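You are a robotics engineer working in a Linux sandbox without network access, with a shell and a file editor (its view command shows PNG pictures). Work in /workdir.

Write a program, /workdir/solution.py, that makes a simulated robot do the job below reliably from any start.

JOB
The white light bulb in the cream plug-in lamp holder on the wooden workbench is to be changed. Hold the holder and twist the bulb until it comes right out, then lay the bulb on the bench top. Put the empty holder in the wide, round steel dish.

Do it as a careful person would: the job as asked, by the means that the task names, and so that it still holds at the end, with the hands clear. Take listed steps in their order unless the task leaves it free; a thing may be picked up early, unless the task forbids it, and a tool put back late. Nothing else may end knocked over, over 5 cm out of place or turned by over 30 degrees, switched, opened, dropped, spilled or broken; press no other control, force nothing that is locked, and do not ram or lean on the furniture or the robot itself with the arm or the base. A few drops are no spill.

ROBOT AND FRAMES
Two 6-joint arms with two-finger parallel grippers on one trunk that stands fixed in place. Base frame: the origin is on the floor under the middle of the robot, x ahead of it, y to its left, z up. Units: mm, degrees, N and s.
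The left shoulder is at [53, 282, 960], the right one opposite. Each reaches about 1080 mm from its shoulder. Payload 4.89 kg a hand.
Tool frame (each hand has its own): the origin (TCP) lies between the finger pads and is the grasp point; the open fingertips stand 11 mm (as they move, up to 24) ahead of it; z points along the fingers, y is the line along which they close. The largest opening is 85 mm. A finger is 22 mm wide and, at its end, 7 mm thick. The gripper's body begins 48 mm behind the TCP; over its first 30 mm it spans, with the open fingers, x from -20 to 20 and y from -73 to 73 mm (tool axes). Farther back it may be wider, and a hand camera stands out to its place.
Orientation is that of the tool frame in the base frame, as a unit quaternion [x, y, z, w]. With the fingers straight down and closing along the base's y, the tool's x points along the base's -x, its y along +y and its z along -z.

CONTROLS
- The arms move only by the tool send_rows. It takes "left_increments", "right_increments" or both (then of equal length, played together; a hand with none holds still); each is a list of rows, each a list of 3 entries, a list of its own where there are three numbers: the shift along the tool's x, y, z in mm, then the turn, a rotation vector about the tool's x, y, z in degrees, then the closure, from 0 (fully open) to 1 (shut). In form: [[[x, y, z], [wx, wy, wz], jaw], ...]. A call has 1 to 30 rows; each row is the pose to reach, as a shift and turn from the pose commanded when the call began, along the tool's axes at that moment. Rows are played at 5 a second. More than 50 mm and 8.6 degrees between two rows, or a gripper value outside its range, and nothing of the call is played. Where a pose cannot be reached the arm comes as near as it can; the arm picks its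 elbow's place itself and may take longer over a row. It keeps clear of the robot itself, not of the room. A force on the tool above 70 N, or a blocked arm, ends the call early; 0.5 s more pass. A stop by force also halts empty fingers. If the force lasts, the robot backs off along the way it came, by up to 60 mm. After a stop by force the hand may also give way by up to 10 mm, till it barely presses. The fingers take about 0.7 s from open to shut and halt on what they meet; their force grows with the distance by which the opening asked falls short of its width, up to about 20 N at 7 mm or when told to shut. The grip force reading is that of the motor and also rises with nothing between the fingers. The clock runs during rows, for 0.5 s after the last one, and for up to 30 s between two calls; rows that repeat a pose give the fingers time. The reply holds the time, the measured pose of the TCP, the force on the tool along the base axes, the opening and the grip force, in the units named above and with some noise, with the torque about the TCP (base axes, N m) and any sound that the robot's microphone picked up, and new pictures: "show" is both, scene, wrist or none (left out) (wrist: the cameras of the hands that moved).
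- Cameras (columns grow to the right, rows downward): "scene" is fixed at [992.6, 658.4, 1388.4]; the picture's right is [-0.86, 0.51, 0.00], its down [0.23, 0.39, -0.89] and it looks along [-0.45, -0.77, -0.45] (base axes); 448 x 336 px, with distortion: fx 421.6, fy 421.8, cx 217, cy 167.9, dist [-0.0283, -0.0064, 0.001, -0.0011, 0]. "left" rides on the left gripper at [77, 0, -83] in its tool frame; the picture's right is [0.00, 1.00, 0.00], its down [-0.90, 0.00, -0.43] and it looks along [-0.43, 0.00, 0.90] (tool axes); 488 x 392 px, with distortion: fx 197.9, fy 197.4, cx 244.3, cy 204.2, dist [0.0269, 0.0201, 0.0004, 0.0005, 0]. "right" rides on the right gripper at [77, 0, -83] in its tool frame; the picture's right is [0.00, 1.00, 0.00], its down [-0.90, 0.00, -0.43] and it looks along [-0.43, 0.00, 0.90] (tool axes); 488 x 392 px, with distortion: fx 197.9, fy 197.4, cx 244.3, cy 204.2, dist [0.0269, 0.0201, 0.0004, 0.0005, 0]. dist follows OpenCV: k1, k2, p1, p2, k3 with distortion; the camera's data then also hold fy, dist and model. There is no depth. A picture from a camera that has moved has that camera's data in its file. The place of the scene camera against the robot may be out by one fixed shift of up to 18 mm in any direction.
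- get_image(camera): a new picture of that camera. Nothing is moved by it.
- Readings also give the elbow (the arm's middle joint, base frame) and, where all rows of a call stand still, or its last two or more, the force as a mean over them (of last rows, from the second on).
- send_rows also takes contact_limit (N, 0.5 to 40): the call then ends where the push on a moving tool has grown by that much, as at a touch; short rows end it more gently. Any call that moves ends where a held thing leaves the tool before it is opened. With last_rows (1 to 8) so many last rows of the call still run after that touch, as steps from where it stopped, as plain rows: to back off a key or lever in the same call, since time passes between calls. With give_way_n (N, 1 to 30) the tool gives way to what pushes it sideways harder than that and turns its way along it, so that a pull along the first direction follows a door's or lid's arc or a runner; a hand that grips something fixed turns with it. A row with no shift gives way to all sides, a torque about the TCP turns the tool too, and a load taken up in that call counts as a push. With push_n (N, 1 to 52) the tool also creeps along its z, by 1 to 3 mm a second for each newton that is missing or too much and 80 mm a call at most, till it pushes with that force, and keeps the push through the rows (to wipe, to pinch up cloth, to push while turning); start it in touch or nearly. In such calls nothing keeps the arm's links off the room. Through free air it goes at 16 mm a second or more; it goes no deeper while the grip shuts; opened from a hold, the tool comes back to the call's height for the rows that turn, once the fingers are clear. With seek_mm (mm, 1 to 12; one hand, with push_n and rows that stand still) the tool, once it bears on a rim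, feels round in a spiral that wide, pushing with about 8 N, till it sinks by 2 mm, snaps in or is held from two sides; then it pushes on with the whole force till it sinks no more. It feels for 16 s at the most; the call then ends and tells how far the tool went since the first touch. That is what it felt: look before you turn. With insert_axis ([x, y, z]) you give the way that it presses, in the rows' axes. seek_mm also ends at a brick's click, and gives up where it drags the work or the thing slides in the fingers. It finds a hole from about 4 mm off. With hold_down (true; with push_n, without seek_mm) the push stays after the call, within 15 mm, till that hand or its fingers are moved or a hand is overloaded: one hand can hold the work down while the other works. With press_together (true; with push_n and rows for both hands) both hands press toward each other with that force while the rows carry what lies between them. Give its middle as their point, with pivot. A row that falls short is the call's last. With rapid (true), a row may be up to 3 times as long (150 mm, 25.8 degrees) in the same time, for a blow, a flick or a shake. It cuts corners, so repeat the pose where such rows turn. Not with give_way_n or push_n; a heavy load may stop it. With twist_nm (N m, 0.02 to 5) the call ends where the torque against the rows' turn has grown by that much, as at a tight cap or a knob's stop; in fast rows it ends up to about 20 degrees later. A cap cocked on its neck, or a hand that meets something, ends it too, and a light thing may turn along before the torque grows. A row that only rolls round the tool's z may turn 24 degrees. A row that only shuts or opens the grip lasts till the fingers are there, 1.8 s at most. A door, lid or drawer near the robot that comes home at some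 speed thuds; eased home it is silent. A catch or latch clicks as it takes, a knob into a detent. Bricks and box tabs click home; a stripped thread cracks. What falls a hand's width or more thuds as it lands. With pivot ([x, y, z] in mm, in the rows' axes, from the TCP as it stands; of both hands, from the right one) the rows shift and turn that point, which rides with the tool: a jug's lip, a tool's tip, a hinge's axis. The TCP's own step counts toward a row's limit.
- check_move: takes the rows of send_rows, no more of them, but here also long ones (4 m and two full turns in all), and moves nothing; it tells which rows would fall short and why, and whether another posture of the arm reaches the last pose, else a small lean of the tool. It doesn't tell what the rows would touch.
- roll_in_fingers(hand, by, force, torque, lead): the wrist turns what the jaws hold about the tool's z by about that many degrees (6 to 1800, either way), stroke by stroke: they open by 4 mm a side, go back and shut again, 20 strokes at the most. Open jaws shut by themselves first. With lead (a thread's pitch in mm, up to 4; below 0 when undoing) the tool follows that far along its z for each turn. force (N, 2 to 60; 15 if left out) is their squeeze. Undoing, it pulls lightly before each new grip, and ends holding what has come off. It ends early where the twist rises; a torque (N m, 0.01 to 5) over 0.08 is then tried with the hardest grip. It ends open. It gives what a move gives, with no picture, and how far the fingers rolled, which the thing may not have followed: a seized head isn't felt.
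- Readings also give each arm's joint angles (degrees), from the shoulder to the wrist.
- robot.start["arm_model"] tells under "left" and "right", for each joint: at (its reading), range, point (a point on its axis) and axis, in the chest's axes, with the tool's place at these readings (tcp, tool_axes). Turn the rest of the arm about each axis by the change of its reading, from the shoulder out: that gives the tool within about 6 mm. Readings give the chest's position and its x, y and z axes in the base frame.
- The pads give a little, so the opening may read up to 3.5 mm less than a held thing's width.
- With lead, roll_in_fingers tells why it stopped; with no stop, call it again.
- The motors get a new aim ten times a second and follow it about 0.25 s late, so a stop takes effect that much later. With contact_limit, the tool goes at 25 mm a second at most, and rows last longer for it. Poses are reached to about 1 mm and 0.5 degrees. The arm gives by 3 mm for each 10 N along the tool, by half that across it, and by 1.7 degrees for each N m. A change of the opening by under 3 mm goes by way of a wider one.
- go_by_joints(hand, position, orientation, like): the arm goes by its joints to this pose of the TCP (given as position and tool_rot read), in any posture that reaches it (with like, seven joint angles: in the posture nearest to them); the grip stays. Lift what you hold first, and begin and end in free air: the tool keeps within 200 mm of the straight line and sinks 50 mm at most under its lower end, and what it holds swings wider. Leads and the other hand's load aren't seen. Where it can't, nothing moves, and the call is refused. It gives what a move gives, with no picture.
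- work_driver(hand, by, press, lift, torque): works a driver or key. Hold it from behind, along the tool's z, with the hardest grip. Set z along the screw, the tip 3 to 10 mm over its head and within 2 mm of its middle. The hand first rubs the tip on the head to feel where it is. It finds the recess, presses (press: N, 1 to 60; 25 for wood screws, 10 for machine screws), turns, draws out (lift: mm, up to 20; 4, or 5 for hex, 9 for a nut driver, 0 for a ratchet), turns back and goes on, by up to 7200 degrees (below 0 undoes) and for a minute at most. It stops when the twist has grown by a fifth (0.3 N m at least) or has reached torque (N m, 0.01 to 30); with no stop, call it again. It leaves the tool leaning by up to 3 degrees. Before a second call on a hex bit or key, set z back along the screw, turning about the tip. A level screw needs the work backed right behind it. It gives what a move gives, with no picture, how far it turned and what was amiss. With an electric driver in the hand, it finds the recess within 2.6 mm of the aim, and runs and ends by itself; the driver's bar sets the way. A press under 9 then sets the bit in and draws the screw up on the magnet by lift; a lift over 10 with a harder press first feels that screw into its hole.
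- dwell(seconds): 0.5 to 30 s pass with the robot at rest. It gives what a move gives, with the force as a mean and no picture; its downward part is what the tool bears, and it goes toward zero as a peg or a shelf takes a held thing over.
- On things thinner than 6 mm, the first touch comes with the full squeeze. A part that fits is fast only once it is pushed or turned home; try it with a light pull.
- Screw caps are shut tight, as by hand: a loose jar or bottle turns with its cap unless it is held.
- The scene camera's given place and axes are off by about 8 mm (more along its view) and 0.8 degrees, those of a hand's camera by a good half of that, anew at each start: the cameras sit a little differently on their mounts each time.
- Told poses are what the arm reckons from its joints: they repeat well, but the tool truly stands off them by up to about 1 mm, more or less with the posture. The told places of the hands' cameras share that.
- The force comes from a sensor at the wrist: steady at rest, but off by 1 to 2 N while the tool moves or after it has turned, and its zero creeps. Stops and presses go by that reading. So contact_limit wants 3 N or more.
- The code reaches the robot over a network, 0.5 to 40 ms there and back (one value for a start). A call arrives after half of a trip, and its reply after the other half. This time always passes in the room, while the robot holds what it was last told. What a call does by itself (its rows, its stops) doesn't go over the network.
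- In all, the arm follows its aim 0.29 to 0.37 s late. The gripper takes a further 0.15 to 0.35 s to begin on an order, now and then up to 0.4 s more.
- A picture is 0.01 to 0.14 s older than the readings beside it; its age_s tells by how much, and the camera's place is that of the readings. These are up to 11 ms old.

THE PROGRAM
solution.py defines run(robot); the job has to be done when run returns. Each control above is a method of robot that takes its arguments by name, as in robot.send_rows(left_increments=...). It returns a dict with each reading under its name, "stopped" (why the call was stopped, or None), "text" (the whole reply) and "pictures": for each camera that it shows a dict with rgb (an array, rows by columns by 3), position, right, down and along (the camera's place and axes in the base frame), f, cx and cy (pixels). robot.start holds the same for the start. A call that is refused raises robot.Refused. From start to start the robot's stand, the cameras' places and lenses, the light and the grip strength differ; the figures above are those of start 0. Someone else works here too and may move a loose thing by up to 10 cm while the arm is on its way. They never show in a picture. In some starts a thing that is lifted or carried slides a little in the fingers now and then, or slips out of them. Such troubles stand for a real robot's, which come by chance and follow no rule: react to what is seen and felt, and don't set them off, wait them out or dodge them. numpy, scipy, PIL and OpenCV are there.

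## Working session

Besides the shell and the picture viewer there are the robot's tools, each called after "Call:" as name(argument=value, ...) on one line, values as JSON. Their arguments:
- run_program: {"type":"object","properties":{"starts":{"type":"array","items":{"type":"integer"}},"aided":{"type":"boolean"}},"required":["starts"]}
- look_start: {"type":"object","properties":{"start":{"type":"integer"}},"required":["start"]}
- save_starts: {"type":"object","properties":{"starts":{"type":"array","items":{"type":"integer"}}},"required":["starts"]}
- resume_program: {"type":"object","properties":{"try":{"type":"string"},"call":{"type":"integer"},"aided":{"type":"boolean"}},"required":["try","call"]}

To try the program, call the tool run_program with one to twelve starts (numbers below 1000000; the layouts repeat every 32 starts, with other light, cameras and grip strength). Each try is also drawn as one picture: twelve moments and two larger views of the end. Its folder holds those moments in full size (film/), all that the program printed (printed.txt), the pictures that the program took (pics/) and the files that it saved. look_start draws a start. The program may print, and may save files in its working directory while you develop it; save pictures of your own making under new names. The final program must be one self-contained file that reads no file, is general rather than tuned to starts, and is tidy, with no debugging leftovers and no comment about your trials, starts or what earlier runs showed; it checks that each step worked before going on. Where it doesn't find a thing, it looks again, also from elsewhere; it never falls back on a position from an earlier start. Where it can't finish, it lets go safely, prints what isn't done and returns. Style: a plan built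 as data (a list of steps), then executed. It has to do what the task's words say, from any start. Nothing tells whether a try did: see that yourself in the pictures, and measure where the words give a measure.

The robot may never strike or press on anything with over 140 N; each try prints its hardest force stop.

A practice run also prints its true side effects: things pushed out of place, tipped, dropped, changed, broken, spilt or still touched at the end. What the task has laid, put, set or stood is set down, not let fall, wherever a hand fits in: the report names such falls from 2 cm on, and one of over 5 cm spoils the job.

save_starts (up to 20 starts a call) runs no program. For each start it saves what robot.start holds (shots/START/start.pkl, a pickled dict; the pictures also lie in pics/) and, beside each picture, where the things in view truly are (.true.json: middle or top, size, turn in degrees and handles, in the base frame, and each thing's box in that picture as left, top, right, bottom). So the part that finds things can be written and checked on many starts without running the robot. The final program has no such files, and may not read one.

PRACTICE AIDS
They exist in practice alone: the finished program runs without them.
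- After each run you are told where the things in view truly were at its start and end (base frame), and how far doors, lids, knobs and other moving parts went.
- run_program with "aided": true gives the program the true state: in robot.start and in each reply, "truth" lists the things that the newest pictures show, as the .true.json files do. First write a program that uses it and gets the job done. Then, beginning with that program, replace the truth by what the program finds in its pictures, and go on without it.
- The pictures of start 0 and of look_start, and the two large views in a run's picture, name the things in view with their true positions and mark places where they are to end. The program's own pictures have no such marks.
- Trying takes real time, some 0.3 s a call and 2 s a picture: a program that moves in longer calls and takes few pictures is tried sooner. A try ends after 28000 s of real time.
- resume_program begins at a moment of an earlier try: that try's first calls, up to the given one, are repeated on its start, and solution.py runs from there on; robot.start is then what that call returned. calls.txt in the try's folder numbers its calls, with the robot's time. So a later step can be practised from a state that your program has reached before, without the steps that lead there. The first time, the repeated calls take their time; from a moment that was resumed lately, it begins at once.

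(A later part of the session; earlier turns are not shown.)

View /workdir/runs/028_start25/film.png

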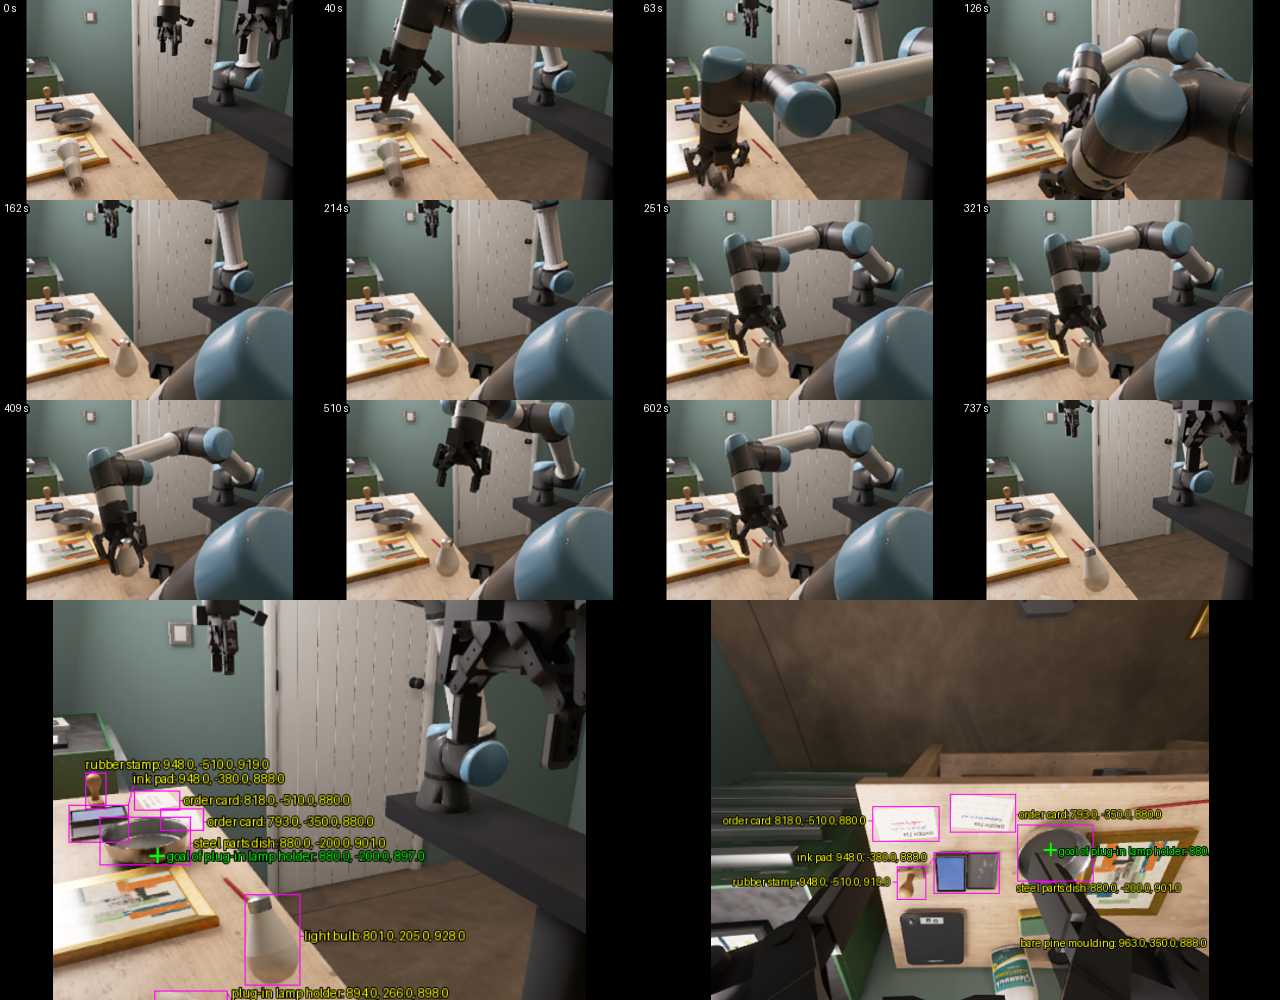

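```bash
cd /workdir; ls src dev runs | head -150; wc -l src/*.py; cat dev/build.sh
```

```text
dev:
base.py
build.sh
c2.py
cam.py
clean.py
e1.py
e2.py
e3.py
e4.py
e40.py
e5.py
e6.py
e7.py
ed.py
fits.sh
held_set.py
hook.py
inject.py
inject_body.py
k1.py
keys.py
kin.py
lib.py
lm.py
m.png
m1.png
mont.py
o0.txt
o1.txt
o2.txt
p1.py
p2.py
pm.py
res1.py
res2.py
scen.py
sh.sh
sheet.py
sheet0.png
sheet1.png
sheet2.png
sheet3.png
solution_clean_v1.py
solution_clean_v2.py
src_v2
src_v3
src_v4
src_v5
state124.pkl
t1.py
t10.py
t11.py
t12.py
t13.py
t14.py
t15.py
t16.py
t17.py
t18.py
t19.py
t2.py
t20.py
t21.py
t22.py
t23.py
t24.py
t25.py
t3.py
t30.py
t31.py
t32.py
t33.py
t34.py
t35.py
t36.py
t37.py
t38.py
t39.py
t4.py
t5.py
t6.py
t7.py
t8.py
t9.py
v1.py
v2.py
v3.py
v4.py
v5.py
v6.py
v7.py
v8.py
v9.py
x_cal.py
x_far.py
z.png
z.py

runs:
002_start1
004_start0
005_start1
006_start1
007_start3
008_start2
009_start10
009_start11
009_start4
009_start5
009_start6
009_start7
009_start8
009_start9
010_start12
011_start13
012_start14
012_start15
012_start16
012_start17
012_start18
012_start19
013_start20
013_start21
013_start22
013_start32
013_start35
013_start36
013_start38
013_start42
014_start21
014_start22
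014_start23
014_start36
014_start38
014_start42
015_start0
015_start1
015_start2
015_start4
015_start5
015_start6
016_start0
016_start2
016_start3
016_start4
016_start5
016_start7
017_start1
017_start10
  127 src/a_geometry.py
  118 src/b_robot_model.py
   90 src/c_things.py
  250 src/d_vision.py
  150 src/e_bench.py
  188 src/f_rig.py
  661 src/g_job.py
 1584 total
#!/bin/bash
# build.sh [dev [extra]]
cd /workdir; cat src/*.py > solution.py
if [ "$1" = dev ]; then cat dev/hook.py >> solution.py; [ -n "$2" ] && cat "$2" >> solution.py; fi
python3 -c "import ast;ast.parse(open('solution.py').read())"; wc -l solution.py
```

```bash
cd /workdir; dev/build.sh; cat src/a_geometry.py src/b_robot_model.py src/c_things.py
```

```text
1584 solution.py
"""Twist the bulb out of a plug-in lamp holder, lay it on the bench and put the holder in the dish.

One hand picks the lamp up by its holder and holds it low over the bench. The other hand twists the
bulb out and lays it on bare wood. The holder then goes into the dish, by way of the other hand if
the first does not reach it.

Things are found by fitting their outlines to the pictures of the hand cameras, and are measured
again before each grip and after each carry. The steps are listed in PLAN, at the end of the file.
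Units are mm, degrees and N.
"""

from dataclasses import dataclass
from itertools import product
from typing import Callable

import cv2
import numpy as np
from scipy import ndimage
from scipy.spatial.transform import Rotation

HANDS = ("left", "right")
OTHER = {"left": "right", "right": "left"}
SIDE = {"left": 1, "right": -1}
UP = np.array([0.0, 0.0, 1.0])


class Trouble(Exception):
    """A step did not work out; the plan looks again and goes on from what it finds."""
    weight = 1      # how much of the plan's patience it uses up


class Lost(Trouble):
    """A thing has been looked for all over the bench, in vain."""
    weight = 4


# ---------------------------------------------------------------- geometry
# All helpers take single vectors or stacks of them. A pose is (position, 3 x 3 axes).

def norm(v):
    return np.linalg.norm(v, axis=-1)


def dot(a, b):
    return np.sum(a * b, axis=-1)


def col(x):
    return np.asarray(x)[..., None]


def unit(v):
    return np.asarray(v) / col(np.maximum(norm(v), 1e-9))


def flat(v, axis=UP):
    """The part of v that is square to the axis."""
    return v - axis * col(dot(v, axis))


def turn(axis, degrees):
    return Rotation.from_rotvec(axis * col(degrees), degrees=True).as_matrix()


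def apply(axes, v):
    return (axes @ col(v))[..., 0]


def inverse(axes):
    return np.swapaxes(axes, -1, -2)


def angle_about(axis, a, b):
    return np.degrees(np.arctan2(dot(axis, np.cross(a, b)), dot(flat(a, axis), b)))


def angle_between(a, b):
    return np.degrees(np.arctan2(norm(np.cross(a, b)), dot(a, b)))


def heading(azimuth, elevation=0.0):
    a, e = np.broadcast_arrays(np.radians(azimuth), np.radians(elevation))
    return np.stack([np.cos(a) * np.cos(e), np.sin(a) * np.cos(e), np.sin(e)], -1)


def slope_of(v):
    return np.degrees(np.arcsin(np.clip(v[..., 2], -1, 1)))


def frame(z, x):
    """Axes with this z, and with x as near to the given one as can be."""
    z = unit(z)
    z, x = np.broadcast_arrays(z, unit(flat(x, z)))
    return np.stack([x, np.cross(z, x), z], -1)


def pointing(azimuth, dip):
    """Tool axes with the fingers closing level; a dip over 90 brings the camera uppermost."""
    return frame(heading(azimuth, -dip), heading(azimuth, -dip - 90))


def degrees_apart(a, b):
    return np.degrees(Rotation.from_matrix(inverse(a) @ b).magnitude())


def grid(*values):
    """Every combination of the values, as one array for each."""
    return [g.ravel().astype(float) for g in np.meshgrid(*values, indexing="ij")]


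def cheapest(cost, surcharge):
    """The index with the least cost + surcharge(indices), or None where all are infinite."""
    order, best, lowest = np.argsort(cost), None, np.inf
    for rows in np.array_split(order, 1 + len(order) // 150):
        if not len(rows) or cost[rows[0]] >= lowest:
            break
        total = cost[rows] + surcharge(rows)
        if total.min() < lowest:
            best, lowest = rows[total.argmin()], total.min()
    return best


def unless(allowed):
    """An infinite cost wherever something is not allowed."""
    return np.where(allowed, 0.0, np.inf)


# ---------------------------------------------------------------- the robot's shape

FULL_OPENING = 85.0
EASY_REACH = 880.0      # how far ahead a hand can still point straight down, turned any way
LOOKING_REACH = 1040.0  # how far ahead a hand goes just to look; tall things may stand beyond
CAMERA_AT = np.array([77.0, 0.0, -83.0])
PAST_FINGERS, PAST_LOAD = heading(180, 78), heading(120, 58)     # the camera's free lines of sight, in tool axes


def fingertip(opening):
    """How far the fingertips stand ahead of the TCP; they swing forward as they shut."""
    return np.sqrt(57.1 ** 2 - (opening / 2 - 4.9) ** 2) - 32.2


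def pad_edges():
    """The edges of the open finger pads that the hand's camera sees, as points and directions."""
    tip, half = fingertip(FULL_OPENING), FULL_OPENING / 2
    lines = np.array([[(-11.3, half, tip - 30), (-11.3, half, tip - 6)],
                      [(-7, half, tip - 0.9), (3, half, tip - 0.9)],
                      [(7.7, half + 1.5, tip - 0.3), (7.7, half + 5.5, tip - 0.3)]])
    return np.swapaxes([(a + (b - a) * t, unit(b - a)) for side in (-1, 1) for a, b in lines * [1, side, 1]
                        for t in np.linspace(0, 1, 5)], 0, 1)


def hand_balls(opening):
    """The hand as balls (x, y, z, radius) in the tool frame."""
    tip, half = fingertip(opening), opening / 2
    balls = [(84, 0, -95, 27), (-42, 0, -98, 28), (0, 0, -115, 42), (0, 0, -150, 42), (0, 0, -190, 44)]
    for side in (-1, 1):
        balls += [(x, side * (half + 3.5), tip - z, 4.5) for x in (-7, 0, 7) for z in range(4, 37, 8)]
        for x in (-7, 7):
            balls += [(x, side * (half + 11), tip - 46, 12), (x, side * (half + 21), tip - 48, 11),
                      (x, side * (half / 2 + 9), tip - 63, 12), (x, side * (half / 2 + 44), tip - 68, 12),
                      (x, side * 58, -76, 13)]
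        balls.append((0, side * 18, -70, 24))
    return np.array(balls, float)


# What a hand sweeps when it rolls all the way round its z with the globe between its fingers.
ROLLING_HAND = np.array([(*(out * heading(azimuth))[:2], z, radius) for azimuth in range(0, 360, 20)
                         for out, z, radius in ((82, -95, 22), (60, -62, 15), (52, -28, 13), (38, 12, 6))]
                        + [(0, 0, -150, 40), (0, 0, -190, 42)])


class Arm:
    """Kinematics of one six-joint arm in its working posture: elbow up, wrist not flipped."""

    JOINTS = [0, 1, 3, 4, 5, 6]

    def __init__(self, model, chest):
        self.q0 = np.array(model["at"])[self.JOINTS]
        self.limits = np.array(model["range"])[self.JOINTS]
        self.points = np.array(model["point"])[self.JOINTS] + chest
        self.axes = unit(np.array(model["axis"])[self.JOINTS])
        self.tcp = np.array(model["tcp"]) + chest
        self.tool = frame(model["tool_axes"][2], np.array(model["tool_axes"][0]))
        self.wrist = self.points[5] - flat(self.points[5] - self.points[4], self.axes[4])

    def forward(self, q):
        """The tool's pose and the arm's links as balls, for rows of joint angles."""
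        axes, shift, joints = np.eye(3), np.zeros((len(q), 3)), []
        marks = [*self.points[:5], self.wrist]
        for point, mark, axis, angle in zip(self.points, marks, self.axes, (q - self.q0).T):
            joints.append(apply(axes, mark) + shift)
            step = turn(axis, angle)
            shift, axes = shift + apply(axes, point - apply(step, point)), axes @ step
        elbow, first, second, third = joints[2:]
        links = [(elbow + (first - elbow) * t, 45) for t in np.linspace(0.2, 0.85, 5)]
        links += [(elbow, 75), (first, 68), ((first + second) / 2, 48), (second, 70),
                  ((second + third) / 2, 48), (third, 65)]
        balls = np.stack([np.column_stack([c, np.full(len(q), r)]) for c, r in links], 1)
        return apply(axes, self.tcp) + shift, axes @ self.tool, balls

    def solve(self, position, axes):
        """Joint angles for rows of poses, and the degrees to spare (below 0: out of reach)."""
        P, A, n = self.points, self.axes, self.axes[1]
        moved = axes @ self.tool.T
        wrist = position + apply(moved, self.wrist - self.tcp) - P[0]
        offset = dot(self.wrist - P[0], n) / np.maximum(norm(flat(wrist)), 1.0)
        side = np.sign(angle_about(A[0], self.wrist - P[0], n))
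        swing = angle_about(A[0], n, wrist) + side * np.degrees(np.arccos(np.clip(offset, -1, 1)))
        back = turn(A[0], -swing)
        last = apply(back @ moved, A[5])
        fifth = unit(np.cross(n, last)) * np.sign(dot(np.cross(n, A[5]), A[4]))
        total = angle_about(n, A[4], fifth)
        pitched = turn(n, total)
        goal = flat(apply(back, wrist) + P[0] - apply(pitched, self.wrist - P[3]) - P[1], n)
        upper, fore = flat(P[2] - P[1], n), flat(P[3] - P[2], n)
        cosine = (dot(goal, goal) - dot(upper, upper) - dot(fore, fore)) / (2 * norm(upper) * norm(fore))
        bend = np.degrees(np.arccos(np.clip(cosine, -1, 1))) - angle_about(n, upper, fore)
        lift = angle_about(n, upper + apply(turn(n, bend), fore), goal)
        yaw = angle_about(A[4], A[5], apply(inverse(pitched), last))
        rest = inverse(pitched @ turn(A[4], yaw)) @ back @ moved
        roll = angle_about(A[5], A[4], apply(rest, A[4]))
        q = self.q0 + np.stack([swing, lift, bend * dot(A[2], n), (total - lift - bend) * dot(A[3], n),
                                yaw, roll], -1)
        middle = self.limits.mean(1)
        q = (q - middle + 180) % 360 - 180 + middle
        spare = np.minimum(q - self.limits[:, 0], self.limits[:, 1] - q).min(-1)
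        return q, np.minimum(spare - 5, np.minimum(q[..., 2] - 14, 72 - np.abs(q[..., 4] - 90)))

    def body(self, q, tool):
        """The arm and the tool's balls in the base frame, for rows of joint angles."""
        position, axes, links = self.forward(q)
        return np.concatenate([place_balls(tool, position, axes), links], 1)


def place_balls(balls, position, axes):
    centres = position[..., None, :] + balls[:, :3] @ inverse(axes)
    return np.concatenate([centres, np.broadcast_to(balls[:, 3:], (*centres.shape[:-1], 1))], -1)


def gap(a, b):
    """The least distance between two sets of balls."""
    return np.min([(norm(a[..., :3] - ball[..., None, :3]) - a[..., 3] - ball[..., 3:]).min(-1)
                   for ball in np.moveaxis(b, -2, 0)], 0)


# ---------------------------------------------------------------- the things

@dataclass(frozen=True, eq=False)
class Shape:
    """A body of revolution. Places on it are (distance along the axis, radius) in mm."""
    name: str
    profile: tuple          # its solid outline
    flanks: tuple           # straight stretches of the outline: (from, to, points to sample)
    rims: tuple             # sharp circular edges: (place, points to sample)
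    globe: bool             # whether it ends in the bulb's globe
    rests: tuple            # how it may lie: (height of the origin, slope of the axis), the usual way first
    middle: float           # where along the axis it is said to be
    inside: tuple           # where along the axis its colour shows
    darkest: float          # how much darker than the wood it may look (logarithm)
    colour: float           # how much its being paler than the wood adds to a match
    sure: float             # the least match, colour included, that counts as having found it
    grips: tuple = ()       # ways to pick it up, the usual one first: (place on the axis, opening to spare)
    gripped: tuple = ()     # the stretches of the axis by which it can be held

    def radius(self, s):
        return np.interp(s, *np.transpose(self.profile), left=0.0, right=0.0)


# Holder and bulb share one origin, the middle of the holder's mouth; the axis points to the globe.
GLOBE_AT, GLOBE_RADIUS, GLOBE_TO_TIP = 54.5, 30.0, 68.0
PLUG_AT, COLLAR_AT, PINS_AT = -50.0, -9.0, -81.0
THREAD_PITCH = 3.6
DISH_RADIUS, DISH_HEIGHT, DISH_FLOOR = 74.0, 42.0, 12.0

_PLUG, _COLLAR = ((-63.5, 16.9), (-30.0, 16.6)), ((-26.0, 19.9), (0.0, 20.8))
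_CAP, _CONE = ((-10.5, 12.5), (5.0, 12.8)), ((5.1, 14.0), (45.0, 28.2))
_GLOBE = tuple((GLOBE_AT + GLOBE_RADIUS * np.sin(a), GLOBE_RADIUS * np.cos(a))
               for a in np.radians(range(-10, 91, 10)))
_HOLDER_FLANKS = ((*_PLUG, 10), (_PLUG[1], _COLLAR[0], 2), (*_COLLAR, 8))
_HOLDER_STRETCHES = ((-63.5, -30.0), (-26.0, 0.0))
_HOLDER_RIMS = ((_PLUG[0], 16), (_COLLAR[1], 20), ((0.0, 13.6), 12))

HOLDER = Shape("holder", _PLUG + _COLLAR, _HOLDER_FLANKS, _HOLDER_RIMS, globe=False,
               rests=((21, 4), (0, -90)), middle=-38.0, inside=(-55, -35, -12), darkest=1.2, colour=0.1, sure=0.52,
               grips=((PLUG_AT, 20), (PLUG_AT, 8), (COLLAR_AT, 10)), gripped=_HOLDER_STRETCHES)
BULB = Shape("bulb", _CAP + _CONE + _GLOBE, ((*_CONE, 9), (*_CAP, 4)), ((_CAP[0], 10), (_CONE[0], 10)), globe=True,
             rests=((15, 16), (53, -25), (80, -65), (85, -90)), middle=GLOBE_AT, inside=(20, 40, GLOBE_AT),
             darkest=0.7, colour=0.3, sure=0.72, grips=((GLOBE_AT, 25), (GLOBE_AT, 10)),
             gripped=((GLOBE_AT, GLOBE_AT),))
LAMP = Shape("lamp", _PLUG + _COLLAR + _CONE + _GLOBE, (*_HOLDER_FLANKS, (*_CONE, 9)), _HOLDER_RIMS, globe=True,
             rests=((28, 9),), middle=GLOBE_AT, inside=(-13, 20, 40, GLOBE_AT), darkest=0.7, colour=0.3, sure=0.74,
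             grips=((PLUG_AT, 20), (PLUG_AT, 8), (PLUG_AT + 8, 8)), gripped=_HOLDER_STRETCHES)
DISH = Shape("dish", ((0.0, 60.0), (2.0, 60.0)), (), (((DISH_HEIGHT, DISH_RADIUS), 48),), globe=False,
             rests=((0, 90),), middle=1.0, inside=(1,), darkest=2.5, colour=0.3, sure=0.72)


@dataclass
class Thing:
    """A shape at a place, or at rows of places: in the base frame or, while held, in a tool's frame."""
    shape: Shape
    origin: np.ndarray
    axis: np.ndarray
    match: float = 0.0

    def at(self, s):
        return self.origin + self.axis * col(s)

    def middle(self):
        return self.at(self.shape.middle)

    def carried(self, position, axes):
        return Thing(self.shape, position + apply(axes, self.origin), apply(axes, self.axis), self.match)

    def seen_from(self, position, axes):
        return self.carried(-apply(inverse(axes), position), inverse(axes))

    def shift_from(self, other):
        """How far its ends lie from those of another pose of it."""
        ends = [self.shape.profile[0][0], self.shape.profile[-1][0]]
        return norm(self.at(ends) - other.at(ends)).max()

    def underside(self):
        s, r = np.transpose(self.shape.profile)
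        rise = self.axis[..., 2:]
        return (self.origin[..., 2:] + s * rise - r * np.sqrt(np.maximum(1 - rise ** 2, 0))).min(-1)

    def balls(self):
        if self.shape is DISH:
            return np.array([(*(self.at(DISH_HEIGHT - down) + (DISH_RADIUS - inward) * heading(azimuth)), 8)
                             for down, inward in ((7, 4), (21, 8)) for azimuth in range(0, 360, 10)])
        places = [] if self.shape is BULB else [(PINS_AT + 8, 11), (-55, 18), (-38, 17), (-14, 22)]
        places += [(-2, 14), (20, 20), (GLOBE_AT, GLOBE_RADIUS)] if self.shape.globe else []
        return np.array([(*self.at(s), r) for s, r in places])
```

```bash
cd /workdir; cat src/d_vision.py src/e_bench.py
```

```text
# ---------------------------------------------------------------- seeing

class View:
    """One picture from a hand's camera, with its edges and with what the robot hides in it."""

    BLURS = (0.0, 1.2, 2.5, 5.0)

    def __init__(self, picture, tool, error, robot_balls):
        self.tool, self.position = tool, np.array(picture["position"])
        self.axes = np.array([picture["right"], picture["down"], picture["along"]]).T
        self.correct(error)
        self.lens = np.array([[picture["f"], 0, picture["cx"]],
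                              [0, picture.get("fy", picture["f"]), picture["cy"]], [0, 0, 1]], np.float32)
        self.dist = np.array(picture.get("dist", np.zeros(5)), np.float32)
        self.log_rgb = np.log(picture["rgb"].astype(np.float32) + 12)
        grey = self.log_rgb.mean(2)
        self.grain = np.tanh(40 * (cv2.GaussianBlur(grey, (0, 0), 0.8) - cv2.GaussianBlur(grey, (0, 0), 2.5)))
        self.edges = self._edges()
        self.depth = self._depth(robot_balls)

    def correct(self, error):
        """Move the camera to where it truly sits: by a shift and then a turn about the TCP, in tool axes."""
        position, axes = self.tool
        spin = Rotation.from_rotvec(axes @ error[3:], degrees=True).as_matrix()
        self.position = position + spin @ (self.position - position + axes @ error[:3])
        self.axes = (spin @ self.axes).astype(np.float32)

    def _edges(self):
        """Edge strength from 0 to 1, as a vector at twice the edge normal's angle, at each blur."""
        smooth = cv2.GaussianBlur(self.log_rgb, (0, 0), 0.8)
        grey = smooth.mean(2, keepdims=True)
        smooth = grey + 2 * (cv2.GaussianBlur(smooth, (0, 0), 0.8) - cv2.GaussianBlur(grey, (0, 0), 0.8)[..., None])
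        gx, gy = (cv2.Sobel(smooth, cv2.CV_32F, dx, 1 - dx, scale=1 / 8) for dx in (1, 0))
        xx, yy, xy = (gx * gx).mean(2), (gy * gy).mean(2), (gx * gy).mean(2)
        shading = sum(cv2.GaussianBlur(g, (0, 0), 3.5) ** 2 for g in (gx, gy)).mean(2)
        sharp = np.clip(1.25 * (1 - shading / (xx + yy + 1e-9)), 0, 1)
        field = np.dstack([xx - yy, 2 * xy]) * col(sharp / (cv2.dilate(xx + yy, np.ones((5, 5))) + 0.018 ** 2))
        return [cv2.GaussianBlur(field, (0, 0), blur) * np.hypot(1, blur) if blur else field
                for blur in self.BLURS]

    def _depth(self, balls):
        """For each pixel, how far its ray goes before it meets one of the balls."""
        rows, columns = self.log_rgb.shape[:2]
        pixels = np.dstack(np.meshgrid(np.arange(1, columns, 3.0), np.arange(1, rows, 3.0)))
        rays = cv2.undistortPoints(pixels.reshape(-1, 1, 2), self.lens, self.dist)[:, 0]
        rays = unit(np.column_stack([rays, np.ones(len(rays))])) @ self.axes.T
        centres = balls[:, :3] - self.position
        outside = norm(centres) > balls[:, 3] + 5
        centres, radii = centres[outside], balls[outside, 3]
        along = rays @ centres.T
        inside = (radii + 1) ** 2 - dot(centres, centres) + along ** 2
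        reach = np.where((inside > 0) & (along > 0), along - np.sqrt(np.abs(inside)), 9999.0).min(1)
        depth = cv2.erode(reach.reshape(pixels.shape[:2]).astype(np.float32), np.ones((2, 2)))
        return cv2.resize(depth, (columns, rows), interpolation=cv2.INTER_NEAREST)

    def pale(self, wood, darkest):
        """From 0 to 1, how much each pixel looks white, cream or grey beside this wood."""
        colour = cv2.GaussianBlur(self.log_rgb, (0, 0), 1.2) - wood
        green, blue = np.moveaxis(np.diff(colour, axis=2), 2, 0)
        signs = [(green + blue - 0.02) / 0.14, (0.6 - green - blue) / 0.1,
                 (0.1 - np.abs(blue - 1.2 * green)) / 0.04, (colour.mean(2) + darkest) / 0.2]
        return np.clip(np.min(signs, 0), 0, 1)

    def project(self, points):
        """Columns and rows of base-frame points; those outside the lens's field land far off."""
        local = (points - self.position).astype(np.float32) @ self.axes
        ahead = np.maximum(local[..., 2], 1e-2)
        x, y = np.clip(local[..., 0] / ahead, -3, 3), np.clip(local[..., 1] / ahead, -3, 3)
        k1, k2, p1, p2, k3 = self.dist
        r = np.minimum(x * x + y * y, 3)
        gain = 1 + r * (k1 + r * (k2 + r * k3))
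        return (self.lens[0, 2] + self.lens[0, 0] * (x * gain + 2 * p1 * x * y + p2 * (r + 2 * x * x)),
                self.lens[1, 2] + self.lens[1, 1] * (y * gain + 2 * p2 * x * y + p1 * (r + 2 * y * y)))

    def sample(self, image, points):
        return cv2.remap(image, *self.project(points), cv2.INTER_LINEAR)

    def shows(self, points):
        depth = cv2.remap(self.depth, *self.project(points), cv2.INTER_NEAREST)
        return depth > norm(points - self.position)

    def agreement(self, points, pieces, slack):
        """How many pixels of these line pieces lie on edges, give or take `slack` mm, and their lengths."""
        u, v = self.project(points)
        du, dv = self.project(points + pieces)
        du, dv = du - u, dv - v
        pixels = slack * self.lens[0, 0] / norm(points[0, 0] - self.position)
        level = int(np.argmin(np.abs(np.array(self.BLURS) - pixels)))
        edge, length = cv2.remap(self.edges[level], u, v, cv2.INTER_LINEAR), np.hypot(du, dv) + 1e-4
        return (edge[..., 0] * (dv * dv - du * du) - edge[..., 1] * 2 * du * dv) / length, length


def outline(shape, origin, axis, eye):
    """A shape's outline as seen from the eye, as points and short line pieces, for rows of its poses."""
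    origin, axis = origin[:, None].astype(np.float32), axis[:, None].astype(np.float32)
    to_eye = eye.astype(np.float32) - origin
    along, off = dot(to_eye, axis), norm(flat(to_eye, axis)) + 1e-3
    front = unit(flat(to_eye, axis))
    side = np.cross(axis, front)
    parts = []

    def circle(centre, radius, u, v, count, near_weight=1.0, far_weight=1.0):
        angles = np.linspace(0, 2 * np.pi, count, endpoint=False, dtype=np.float32)
        cos, sin = col(np.cos(angles)), col(np.sin(angles))
        length = 2 * np.pi * radius / count * np.where(cos > 0, near_weight, far_weight)
        parts.append((centre + radius * (u * cos + v * sin), (v * cos - u * sin) * length))

    for (s0, r0), (s1, r1), count in shape.flanks:
        slope = (r1 - r0) / (s1 - s0)
        s = col(s0 + (s1 - s0) * (np.arange(count, dtype=np.float32) + 0.5) / count)
        cos = col(np.clip((r0 + slope * (along - s0)) / off, -1, 1))
        for sign in (-1, 1):
            out = front * cos + side * sign * np.sqrt(1 - cos ** 2)
            points = origin + axis * s + out * (r0 + slope * (s - s0))
            piece = (axis + slope * out) * (s1 - s0) / count * (np.abs(cos) < 1)
            parts.append((points, np.broadcast_to(piece, points.shape)))
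    for (s, r), count in shape.rims:
        # Rims seen edge-on fall on one line, which is to count only once.
        opened = col(np.minimum(np.abs(along - s) / off * 4, 1))
        circle(origin + axis * s, r, front, side, count, opened if r < shape.radius(s) - 3 else 1.0, opened)
    if shape.globe:
        ray = to_eye - axis * GLOBE_AT
        near = GLOBE_RADIUS / col(np.maximum(norm(ray), GLOBE_RADIUS + 1))
        circle(origin + axis * GLOBE_AT + ray * near ** 2, GLOBE_RADIUS * np.sqrt(1 - near ** 2),
               side, np.cross(unit(ray), side), 36)
    return [np.concatenate(arrays, 1) for arrays in zip(*parts)]


def in_sight(thing, points, view):
    """Which of a thing's outline points neither the thing itself nor the robot hides."""
    steps = np.array([0, 3, 6, 10, 15, 22, 30, 40, 52, 66, 82, 100, 125])
    ray = points[:, None] + unit(view.position - points)[:, None] * col(steps) - thing.origin
    depth = thing.shape.radius(dot(ray, thing.axis)) - norm(flat(ray, thing.axis))
    return (depth[:, 1:] < 0.6).all(1) & ((depth[:, 0] < 0.3) | (dot(ray[:, 0], thing.axis) < 2)) \
        & view.shows(points[None])[0]


def climb(score, start, spread, rounds, tries):
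    """Maximise score(rows of parameters, share of the spread that is left) by sampling."""
    random = np.random.default_rng(0)
    mean, cover = np.array(start, float), np.diag(np.square(spread, dtype=float))
    for _ in range(rounds):
        samples = random.multivariate_normal(mean, cover, tries)
        samples[0] = mean
        share = np.sqrt(np.mean(np.diag(cover) / np.square(spread)))
        best = samples[np.argsort(-score(samples, share))[:tries // 10]]
        cover = 0.3 * cover + 0.7 * (best - mean).T @ (best - mean) / len(best)
        mean = best.mean(0)
    return mean


def match(shape, origin, axis, views, slack):
    """How well rows of poses fit the views, from 0 to about 1; the more outline shows, the better.

    The first row decides what is hidden.
    """
    on_edges, in_all = np.zeros(len(origin)), np.full(len(origin), 1.0)
    for view in views:
        points, pieces = outline(shape, origin, axis, view.position)
        seen = in_sight(Thing(shape, origin[0], axis[0]), points[0], view)
        if seen.any():
            found, lengths = view.agreement(points[:, seen], pieces[:, seen], slack)
            on_edges += found.sum(1)
            in_all += 0.6 * lengths.sum(1) + 70 * view.lens[0, 0] / norm(origin[0] - view.position)
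    return on_edges / in_all


def refine(thing, views, mm, degrees, misfit, rounds=16, tries=250):
    """The pose near the given one that best fits the views, less what `misfit` holds against it."""
    shape, across = thing.shape, frame(thing.axis, np.array([0.6, 0.8, 0.1]))[:, :2]
    pivot = np.mean([shape.profile[0][0], shape.profile[-1][0]])

    def poses(x):
        axis = unit(thing.axis + np.radians(x[:, 3:]) @ across.T)
        return Thing(shape, thing.at(pivot) + x[:, :3] - axis * pivot, axis)

    def score(x, share):
        rows = poses(x)
        return match(shape, rows.origin, rows.axis, views, 0.4 * mm * share) - misfit(rows)

    best = poses(climb(score, np.zeros(5), [mm] * 3 + [degrees] * 2, rounds, tries)[None])
    quality = match(shape, best.origin, best.axis, views, 0.0) - misfit(best)
    return Thing(shape, best.origin[0], best.axis[0], float(quality[0]))


def resting_on(height, above=16.0):
    """A misfit for poses that sink into the bench, or float higher than something flat on it."""
    def misfit(rows):
        air = rows.underside() - height
        tipped = 60 * (1 - rows.axis[:, 2] ** 2) if rows.shape is DISH else 0.0
        return 0.004 * (air - np.clip(air, -2, above)) ** 2 + tipped
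    return misfit


def in_fingers(before, views, position, axes, opening):
    """How a held thing sits now. A slide shifts it a little, but may swing it far round the pads."""
    shape, closing = before.shape, axes[:, 1]
    pads = position + axes[:, 2] * (fingertip(opening) - 16)
    stretch = min(shape.gripped, key=lambda ends: abs(2 * shape.radius(np.mean(ends)) - 1 - opening))
    # A globe need not sit square to the pads, and may hide the rest of the bulb.
    skews, squared, steady = ((-0.12, 0, 0.12), 3, 0.1) if shape is BULB else ((0,), 20, 0.02)

    def misfit(rows):
        off = rows.at(np.clip(dot(pads - rows.origin, rows.axis), *stretch)) - pads
        changed = np.minimum(angle_between(rows.axis, before.axis) / 20, 1)
        return 0.012 * (off @ closing) ** 2 + 0.004 * np.maximum(norm(off) - 17, 0) ** 2 \
            + squared * (rows.axis @ closing) ** 2 + steady * changed

    place = np.clip(dot(pads - before.origin, before.axis), *stretch)
    gripped = pads + flat(before.at(place) - pads, closing)
    steps = sorted(range(-14, 15, 2), key=abs)
    shifts = np.column_stack(grid(steps, (0,), steps)) @ axes.T
    guesses = []
    for swing, skew in product(range(-128, 129, 4), skews):
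        axis = np.tile(unit(turn(closing, swing) @ unit(flat(before.axis, closing)) + skew * closing), (len(shifts), 1))
        rows = Thing(shape, gripped + shifts - axis * place, axis)
        score = match(shape, rows.origin, axis, views, 1.0) - misfit(rows)
        guesses.append(Thing(shape, rows.origin[score.argmax()], axis[0], score.max()))
    guesses = [before, guesses[len(guesses) // 2]] + sorted(guesses, key=lambda thing: -thing.match)[:7]
    return max((refine(guess, views, 2.0, 2.5, misfit, 12, 150) for guess in guesses), key=lambda thing: thing.match)


def camera_error(views, level):
    """How far a hand's camera sits off its told place, as View.correct takes it.

    The shift shows in how it sees its own open finger pads. The turn shows in the last two views, which
    look down on this level from one spot, with the hand rolled round between them.
    """
    edges, directions = pad_edges()
    below = np.column_stack(grid(range(-200, 201, 6), range(-200, 201, 6), [level])) + flat(views[-1].position)
    below = below[views[-2].shows(below[None])[0] & views[-1].shows(below[None])[0]]

    def as_told(view, points, errors):
        """Where the told camera would see these points of the tool frame, for rows of errors."""
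        turned = points @ Rotation.from_rotvec(errors[:, 3:], degrees=True).as_matrix()
        return view.tool[0] + (turned - errors[:, None, :3]) @ view.tool[1].T

    def pads_fit(errors, share):
        fits = [view.agreement(as_told(view, edges, errors), directions @ view.tool[1].T, 1.6 * share) for view in views]
        return np.mean([found / lengths for found, lengths in fits], (0, 2)) - 0.001 * dot(errors, errors)

    def all_fit(errors, share):
        a, b = (view.sample(view.grain, as_told(view, (below - view.tool[0]) @ view.tool[1], errors))
                for view in views[-2:])
        return pads_fit(errors, 0.5 * share) + 2 * dot(a, b) / (norm(a) * norm(b) + 1) - 0.02 * norm(errors[:, 3:])

    error = climb(pads_fit, np.zeros(6), [4.0] * 3 + [0.01] * 3, 14, 300)
    return climb(all_fit, error, [0.8] * 3 + [1.2, 1.2, 0.4], 16, 300)


# ---------------------------------------------------------------- the bench

class Bench:
    """The bench top: its height, and a map of where it is bare wood."""

    CELL = 4.0
    CORNER = np.array([400.0, -700.0])
    PLACES = CORNER + CELL * np.dstack(np.mgrid[:225, :350])
    CLUTTER = 35.0      # how high whatever is not bare wood is taken to stand

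    def __init__(self, pairs):
        """pairs: for each camera, two views from above. Bare wood has the last word on the height."""
        views = [view for pair in pairs for view in pair]
        self.bare = np.zeros(self.PLACES.shape[:2], bool)
        self.height = self._level(pairs, self.PLACES[::2, ::2].reshape(-1, 2), np.arange(600.0, 1060.0, 4.0))
        self._map(views)
        wood = self.PLACES[self.distance > 12]
        if len(wood) < 500:
            raise Trouble("too little of the bench top is in sight")
        self.height = self._level(pairs, wood[::1 + len(wood) // 20000], self.height + np.arange(-30, 8, 0.5))
        self._map(views)

    @staticmethod
    def _level(pairs, places, heights):
        """The height at which the two views of each pair show the same grain at these places."""
        def likeness(height):
            points, total = np.column_stack([places, np.full(len(places), height)])[None], 0.0
            for pair in pairs:
                seen = pair[0].shows(points) & pair[1].shows(points)
                a, b = (view.sample(view.grain, points)[seen] for view in pair)
                total += a @ b / np.sqrt((a @ a + 10) * (b @ b + 10)) * np.sqrt(seen.mean())
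            return total
        return max(heights, key=likeness)

    def _from_above(self, view):
        """The view's colours on the map, and where on the map it looks down on the bench."""
        points = np.dstack([self.PLACES, np.full(self.bare.shape, self.height)])
        steep = unit(view.position - points)[..., 2] > 0.7
        return (cv2.GaussianBlur(view.sample(view.log_rgb, points), (0, 0), 0.8),
                ndimage.binary_erosion(view.shows(points) & steep, iterations=3))

    def wood(self, view):
        """The colour of bare wood in a view: where the map knows none, that of its lighter parts."""
        colour, seen = self._from_above(view)
        if np.sum(seen & self.bare) > 300:
            return np.median(colour[seen & self.bare], 0)
        colours = view.log_rgb[::4, ::4].reshape(-1, 3)
        return np.median(colours[colours.mean(1) > np.percentile(colours.mean(1), 90) - 0.4], 0)

    def _map(self, views):
        """Renew the map wherever these views show the bench from above."""
        shown, taken = np.zeros_like(self.bare), np.zeros_like(self.bare)
        for view in views:
            colour, seen = self._from_above(view)
            colour -= self.wood(view)
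            light = colour.mean(2)
            odd = (norm(np.diff(colour, axis=2)) > 0.11) | (light < -0.6) | (np.hypot(*np.gradient(light)) > 0.045)
            labels, _ = ndimage.label(odd & seen, np.ones((3, 3)))
            extents = [max(s.stop - s.start for s in box) for box in ndimage.find_objects(labels)]
            taken |= np.array([0, *extents])[labels] * self.CELL > 32
            shown |= seen
        self._set_bare(np.where(shown, ~taken, self.bare))

    def mark_taken(self, point):
        self._set_bare(self.bare & (norm(self.PLACES - point[:2]) > 20))

    def _set_bare(self, bare):
        self.bare, self.distance = bare, ndimage.distance_transform_edt(bare) * self.CELL

    def room(self, points):
        """How far it is from under these points to the nearest place that is not bare."""
        cells = np.rint((points[..., :2] - self.CORNER) / self.CELL).astype(int)
        cells = np.clip(cells, 0, np.array(self.bare.shape) - 1)
        return self.distance[cells[..., 0], cells[..., 1]]

    def over_top(self, balls):
        return (balls[..., 2] - balls[..., 3]).min(-1) - self.height

    def in_clutter(self, balls):
        """By how many mm in all these balls reach into what may stand on the bench."""
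        above = np.maximum(balls[..., 2] - self.height - self.CLUTTER, 0)
        return np.maximum(balls[..., 3] + 4 - np.hypot(self.room(balls), above), 0).sum(-1)

    def inward(self, points):
        """How far these points lie behind the bench's front edge."""
        return points[..., 0] - np.percentile(self.PLACES[self.distance > 12][:, 0], 0.5) + 12


def search(shape, views, bench, near=None, within=170.0, keep=4):
    """Where a shape may be resting, anywhere or near a place, the best-fitting pose first."""
    places = bench.PLACES[::2, ::2].reshape(-1, 2)
    if near is not None:
        places = places[norm(places - near[:2]) < within]
    pale = [view.pale(bench.wood(view), shape.darkest) for view in views]
    around = heading([0, 90, 180, 270]) / 2
    spots = np.array([(s, *(shape.radius(s) * offset)) for s in shape.inside for offset in around])

    def good_sight(middles):
        """For each view, whether it looks down on these places with nothing in the way."""
        fringe = middles[:, None] + 80 * around
        return np.array([view.shows(fringe).all(1) & (unit(view.position - middles)[:, 2] > 0.7) for view in views])

    def over_views(sight, values):
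        return (sight * np.array(values)).sum(0) / (sight.sum(0) + 1e-6)

    def paleness(sight, points):
        return over_views(sight, [view.sample(image, points).mean(1) for view, image in zip(views, pale)])

    def colour_bonus(sight, origin, axis):
        return shape.colour * paleness(sight, origin[:, None] + axis[:, None] * spots[:, :1] + spots[:, 1:])

    def edge_score(view, origin, axis):
        points, pieces = (a[:, ::2] for a in outline(shape, origin, axis, view.position))
        found, lengths = view.agreement(points, pieces, 3.0)
        return (found * view.shows(points)).sum(1) / lengths.sum(1)

    found = []
    for (rise, slope), under in product(shape.rests, (0,) if near is None else (0, DISH_FLOOR)):
        level = bench.height + under + rise + shape.middle * np.sin(np.radians(slope))
        middles = np.column_stack([places, np.full(len(places), level)])
        middles = middles[paleness(good_sight(middles), middles[:, None] + shape.radius(shape.middle) * around) > 0.3]
        if not len(middles):
            continue
        sight = good_sight(middles)
        for azimuth in range(0, 360, 360 if abs(slope) == 90 else 12 if slope > 0 else 30):
            axis = np.broadcast_to(heading(azimuth, slope), middles.shape)
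            origin = middles - axis * shape.middle
            score = over_views(sight, [edge_score(view, origin, axis) for view in views]) \
                + colour_bonus(sight, origin, axis)
            found += [Thing(shape, origin[i], axis[i], score[i]) for i in np.argsort(-score)[:12] if sight[:, i].any()]
    fitted = []
    for thing in distinct(found, 6 * keep):
        sight = good_sight(thing.middle()[None])
        thing = refine(thing, [view for view, good in zip(views, sight) if good], 4.0, 6.0,
                       resting_on(bench.height), rounds=10, tries=150)
        thing.match += colour_bonus(sight, thing.origin[None], thing.axis[None])[0] - 0.08 * (sight.sum() < 2)
        fitted.append(thing)
    return distinct(fitted, keep)


def distinct(things, count):
    """The best-fitting few that differ in place or direction."""
    chosen = []
    for thing in sorted(things, key=lambda t: -t.match):
        if len(chosen) < count and all(norm(thing.middle() - other.middle()) > 14
                                       or dot(thing.axis, other.axis) < 0.8 for other in chosen):
            chosen.append(thing)
    return chosen
```

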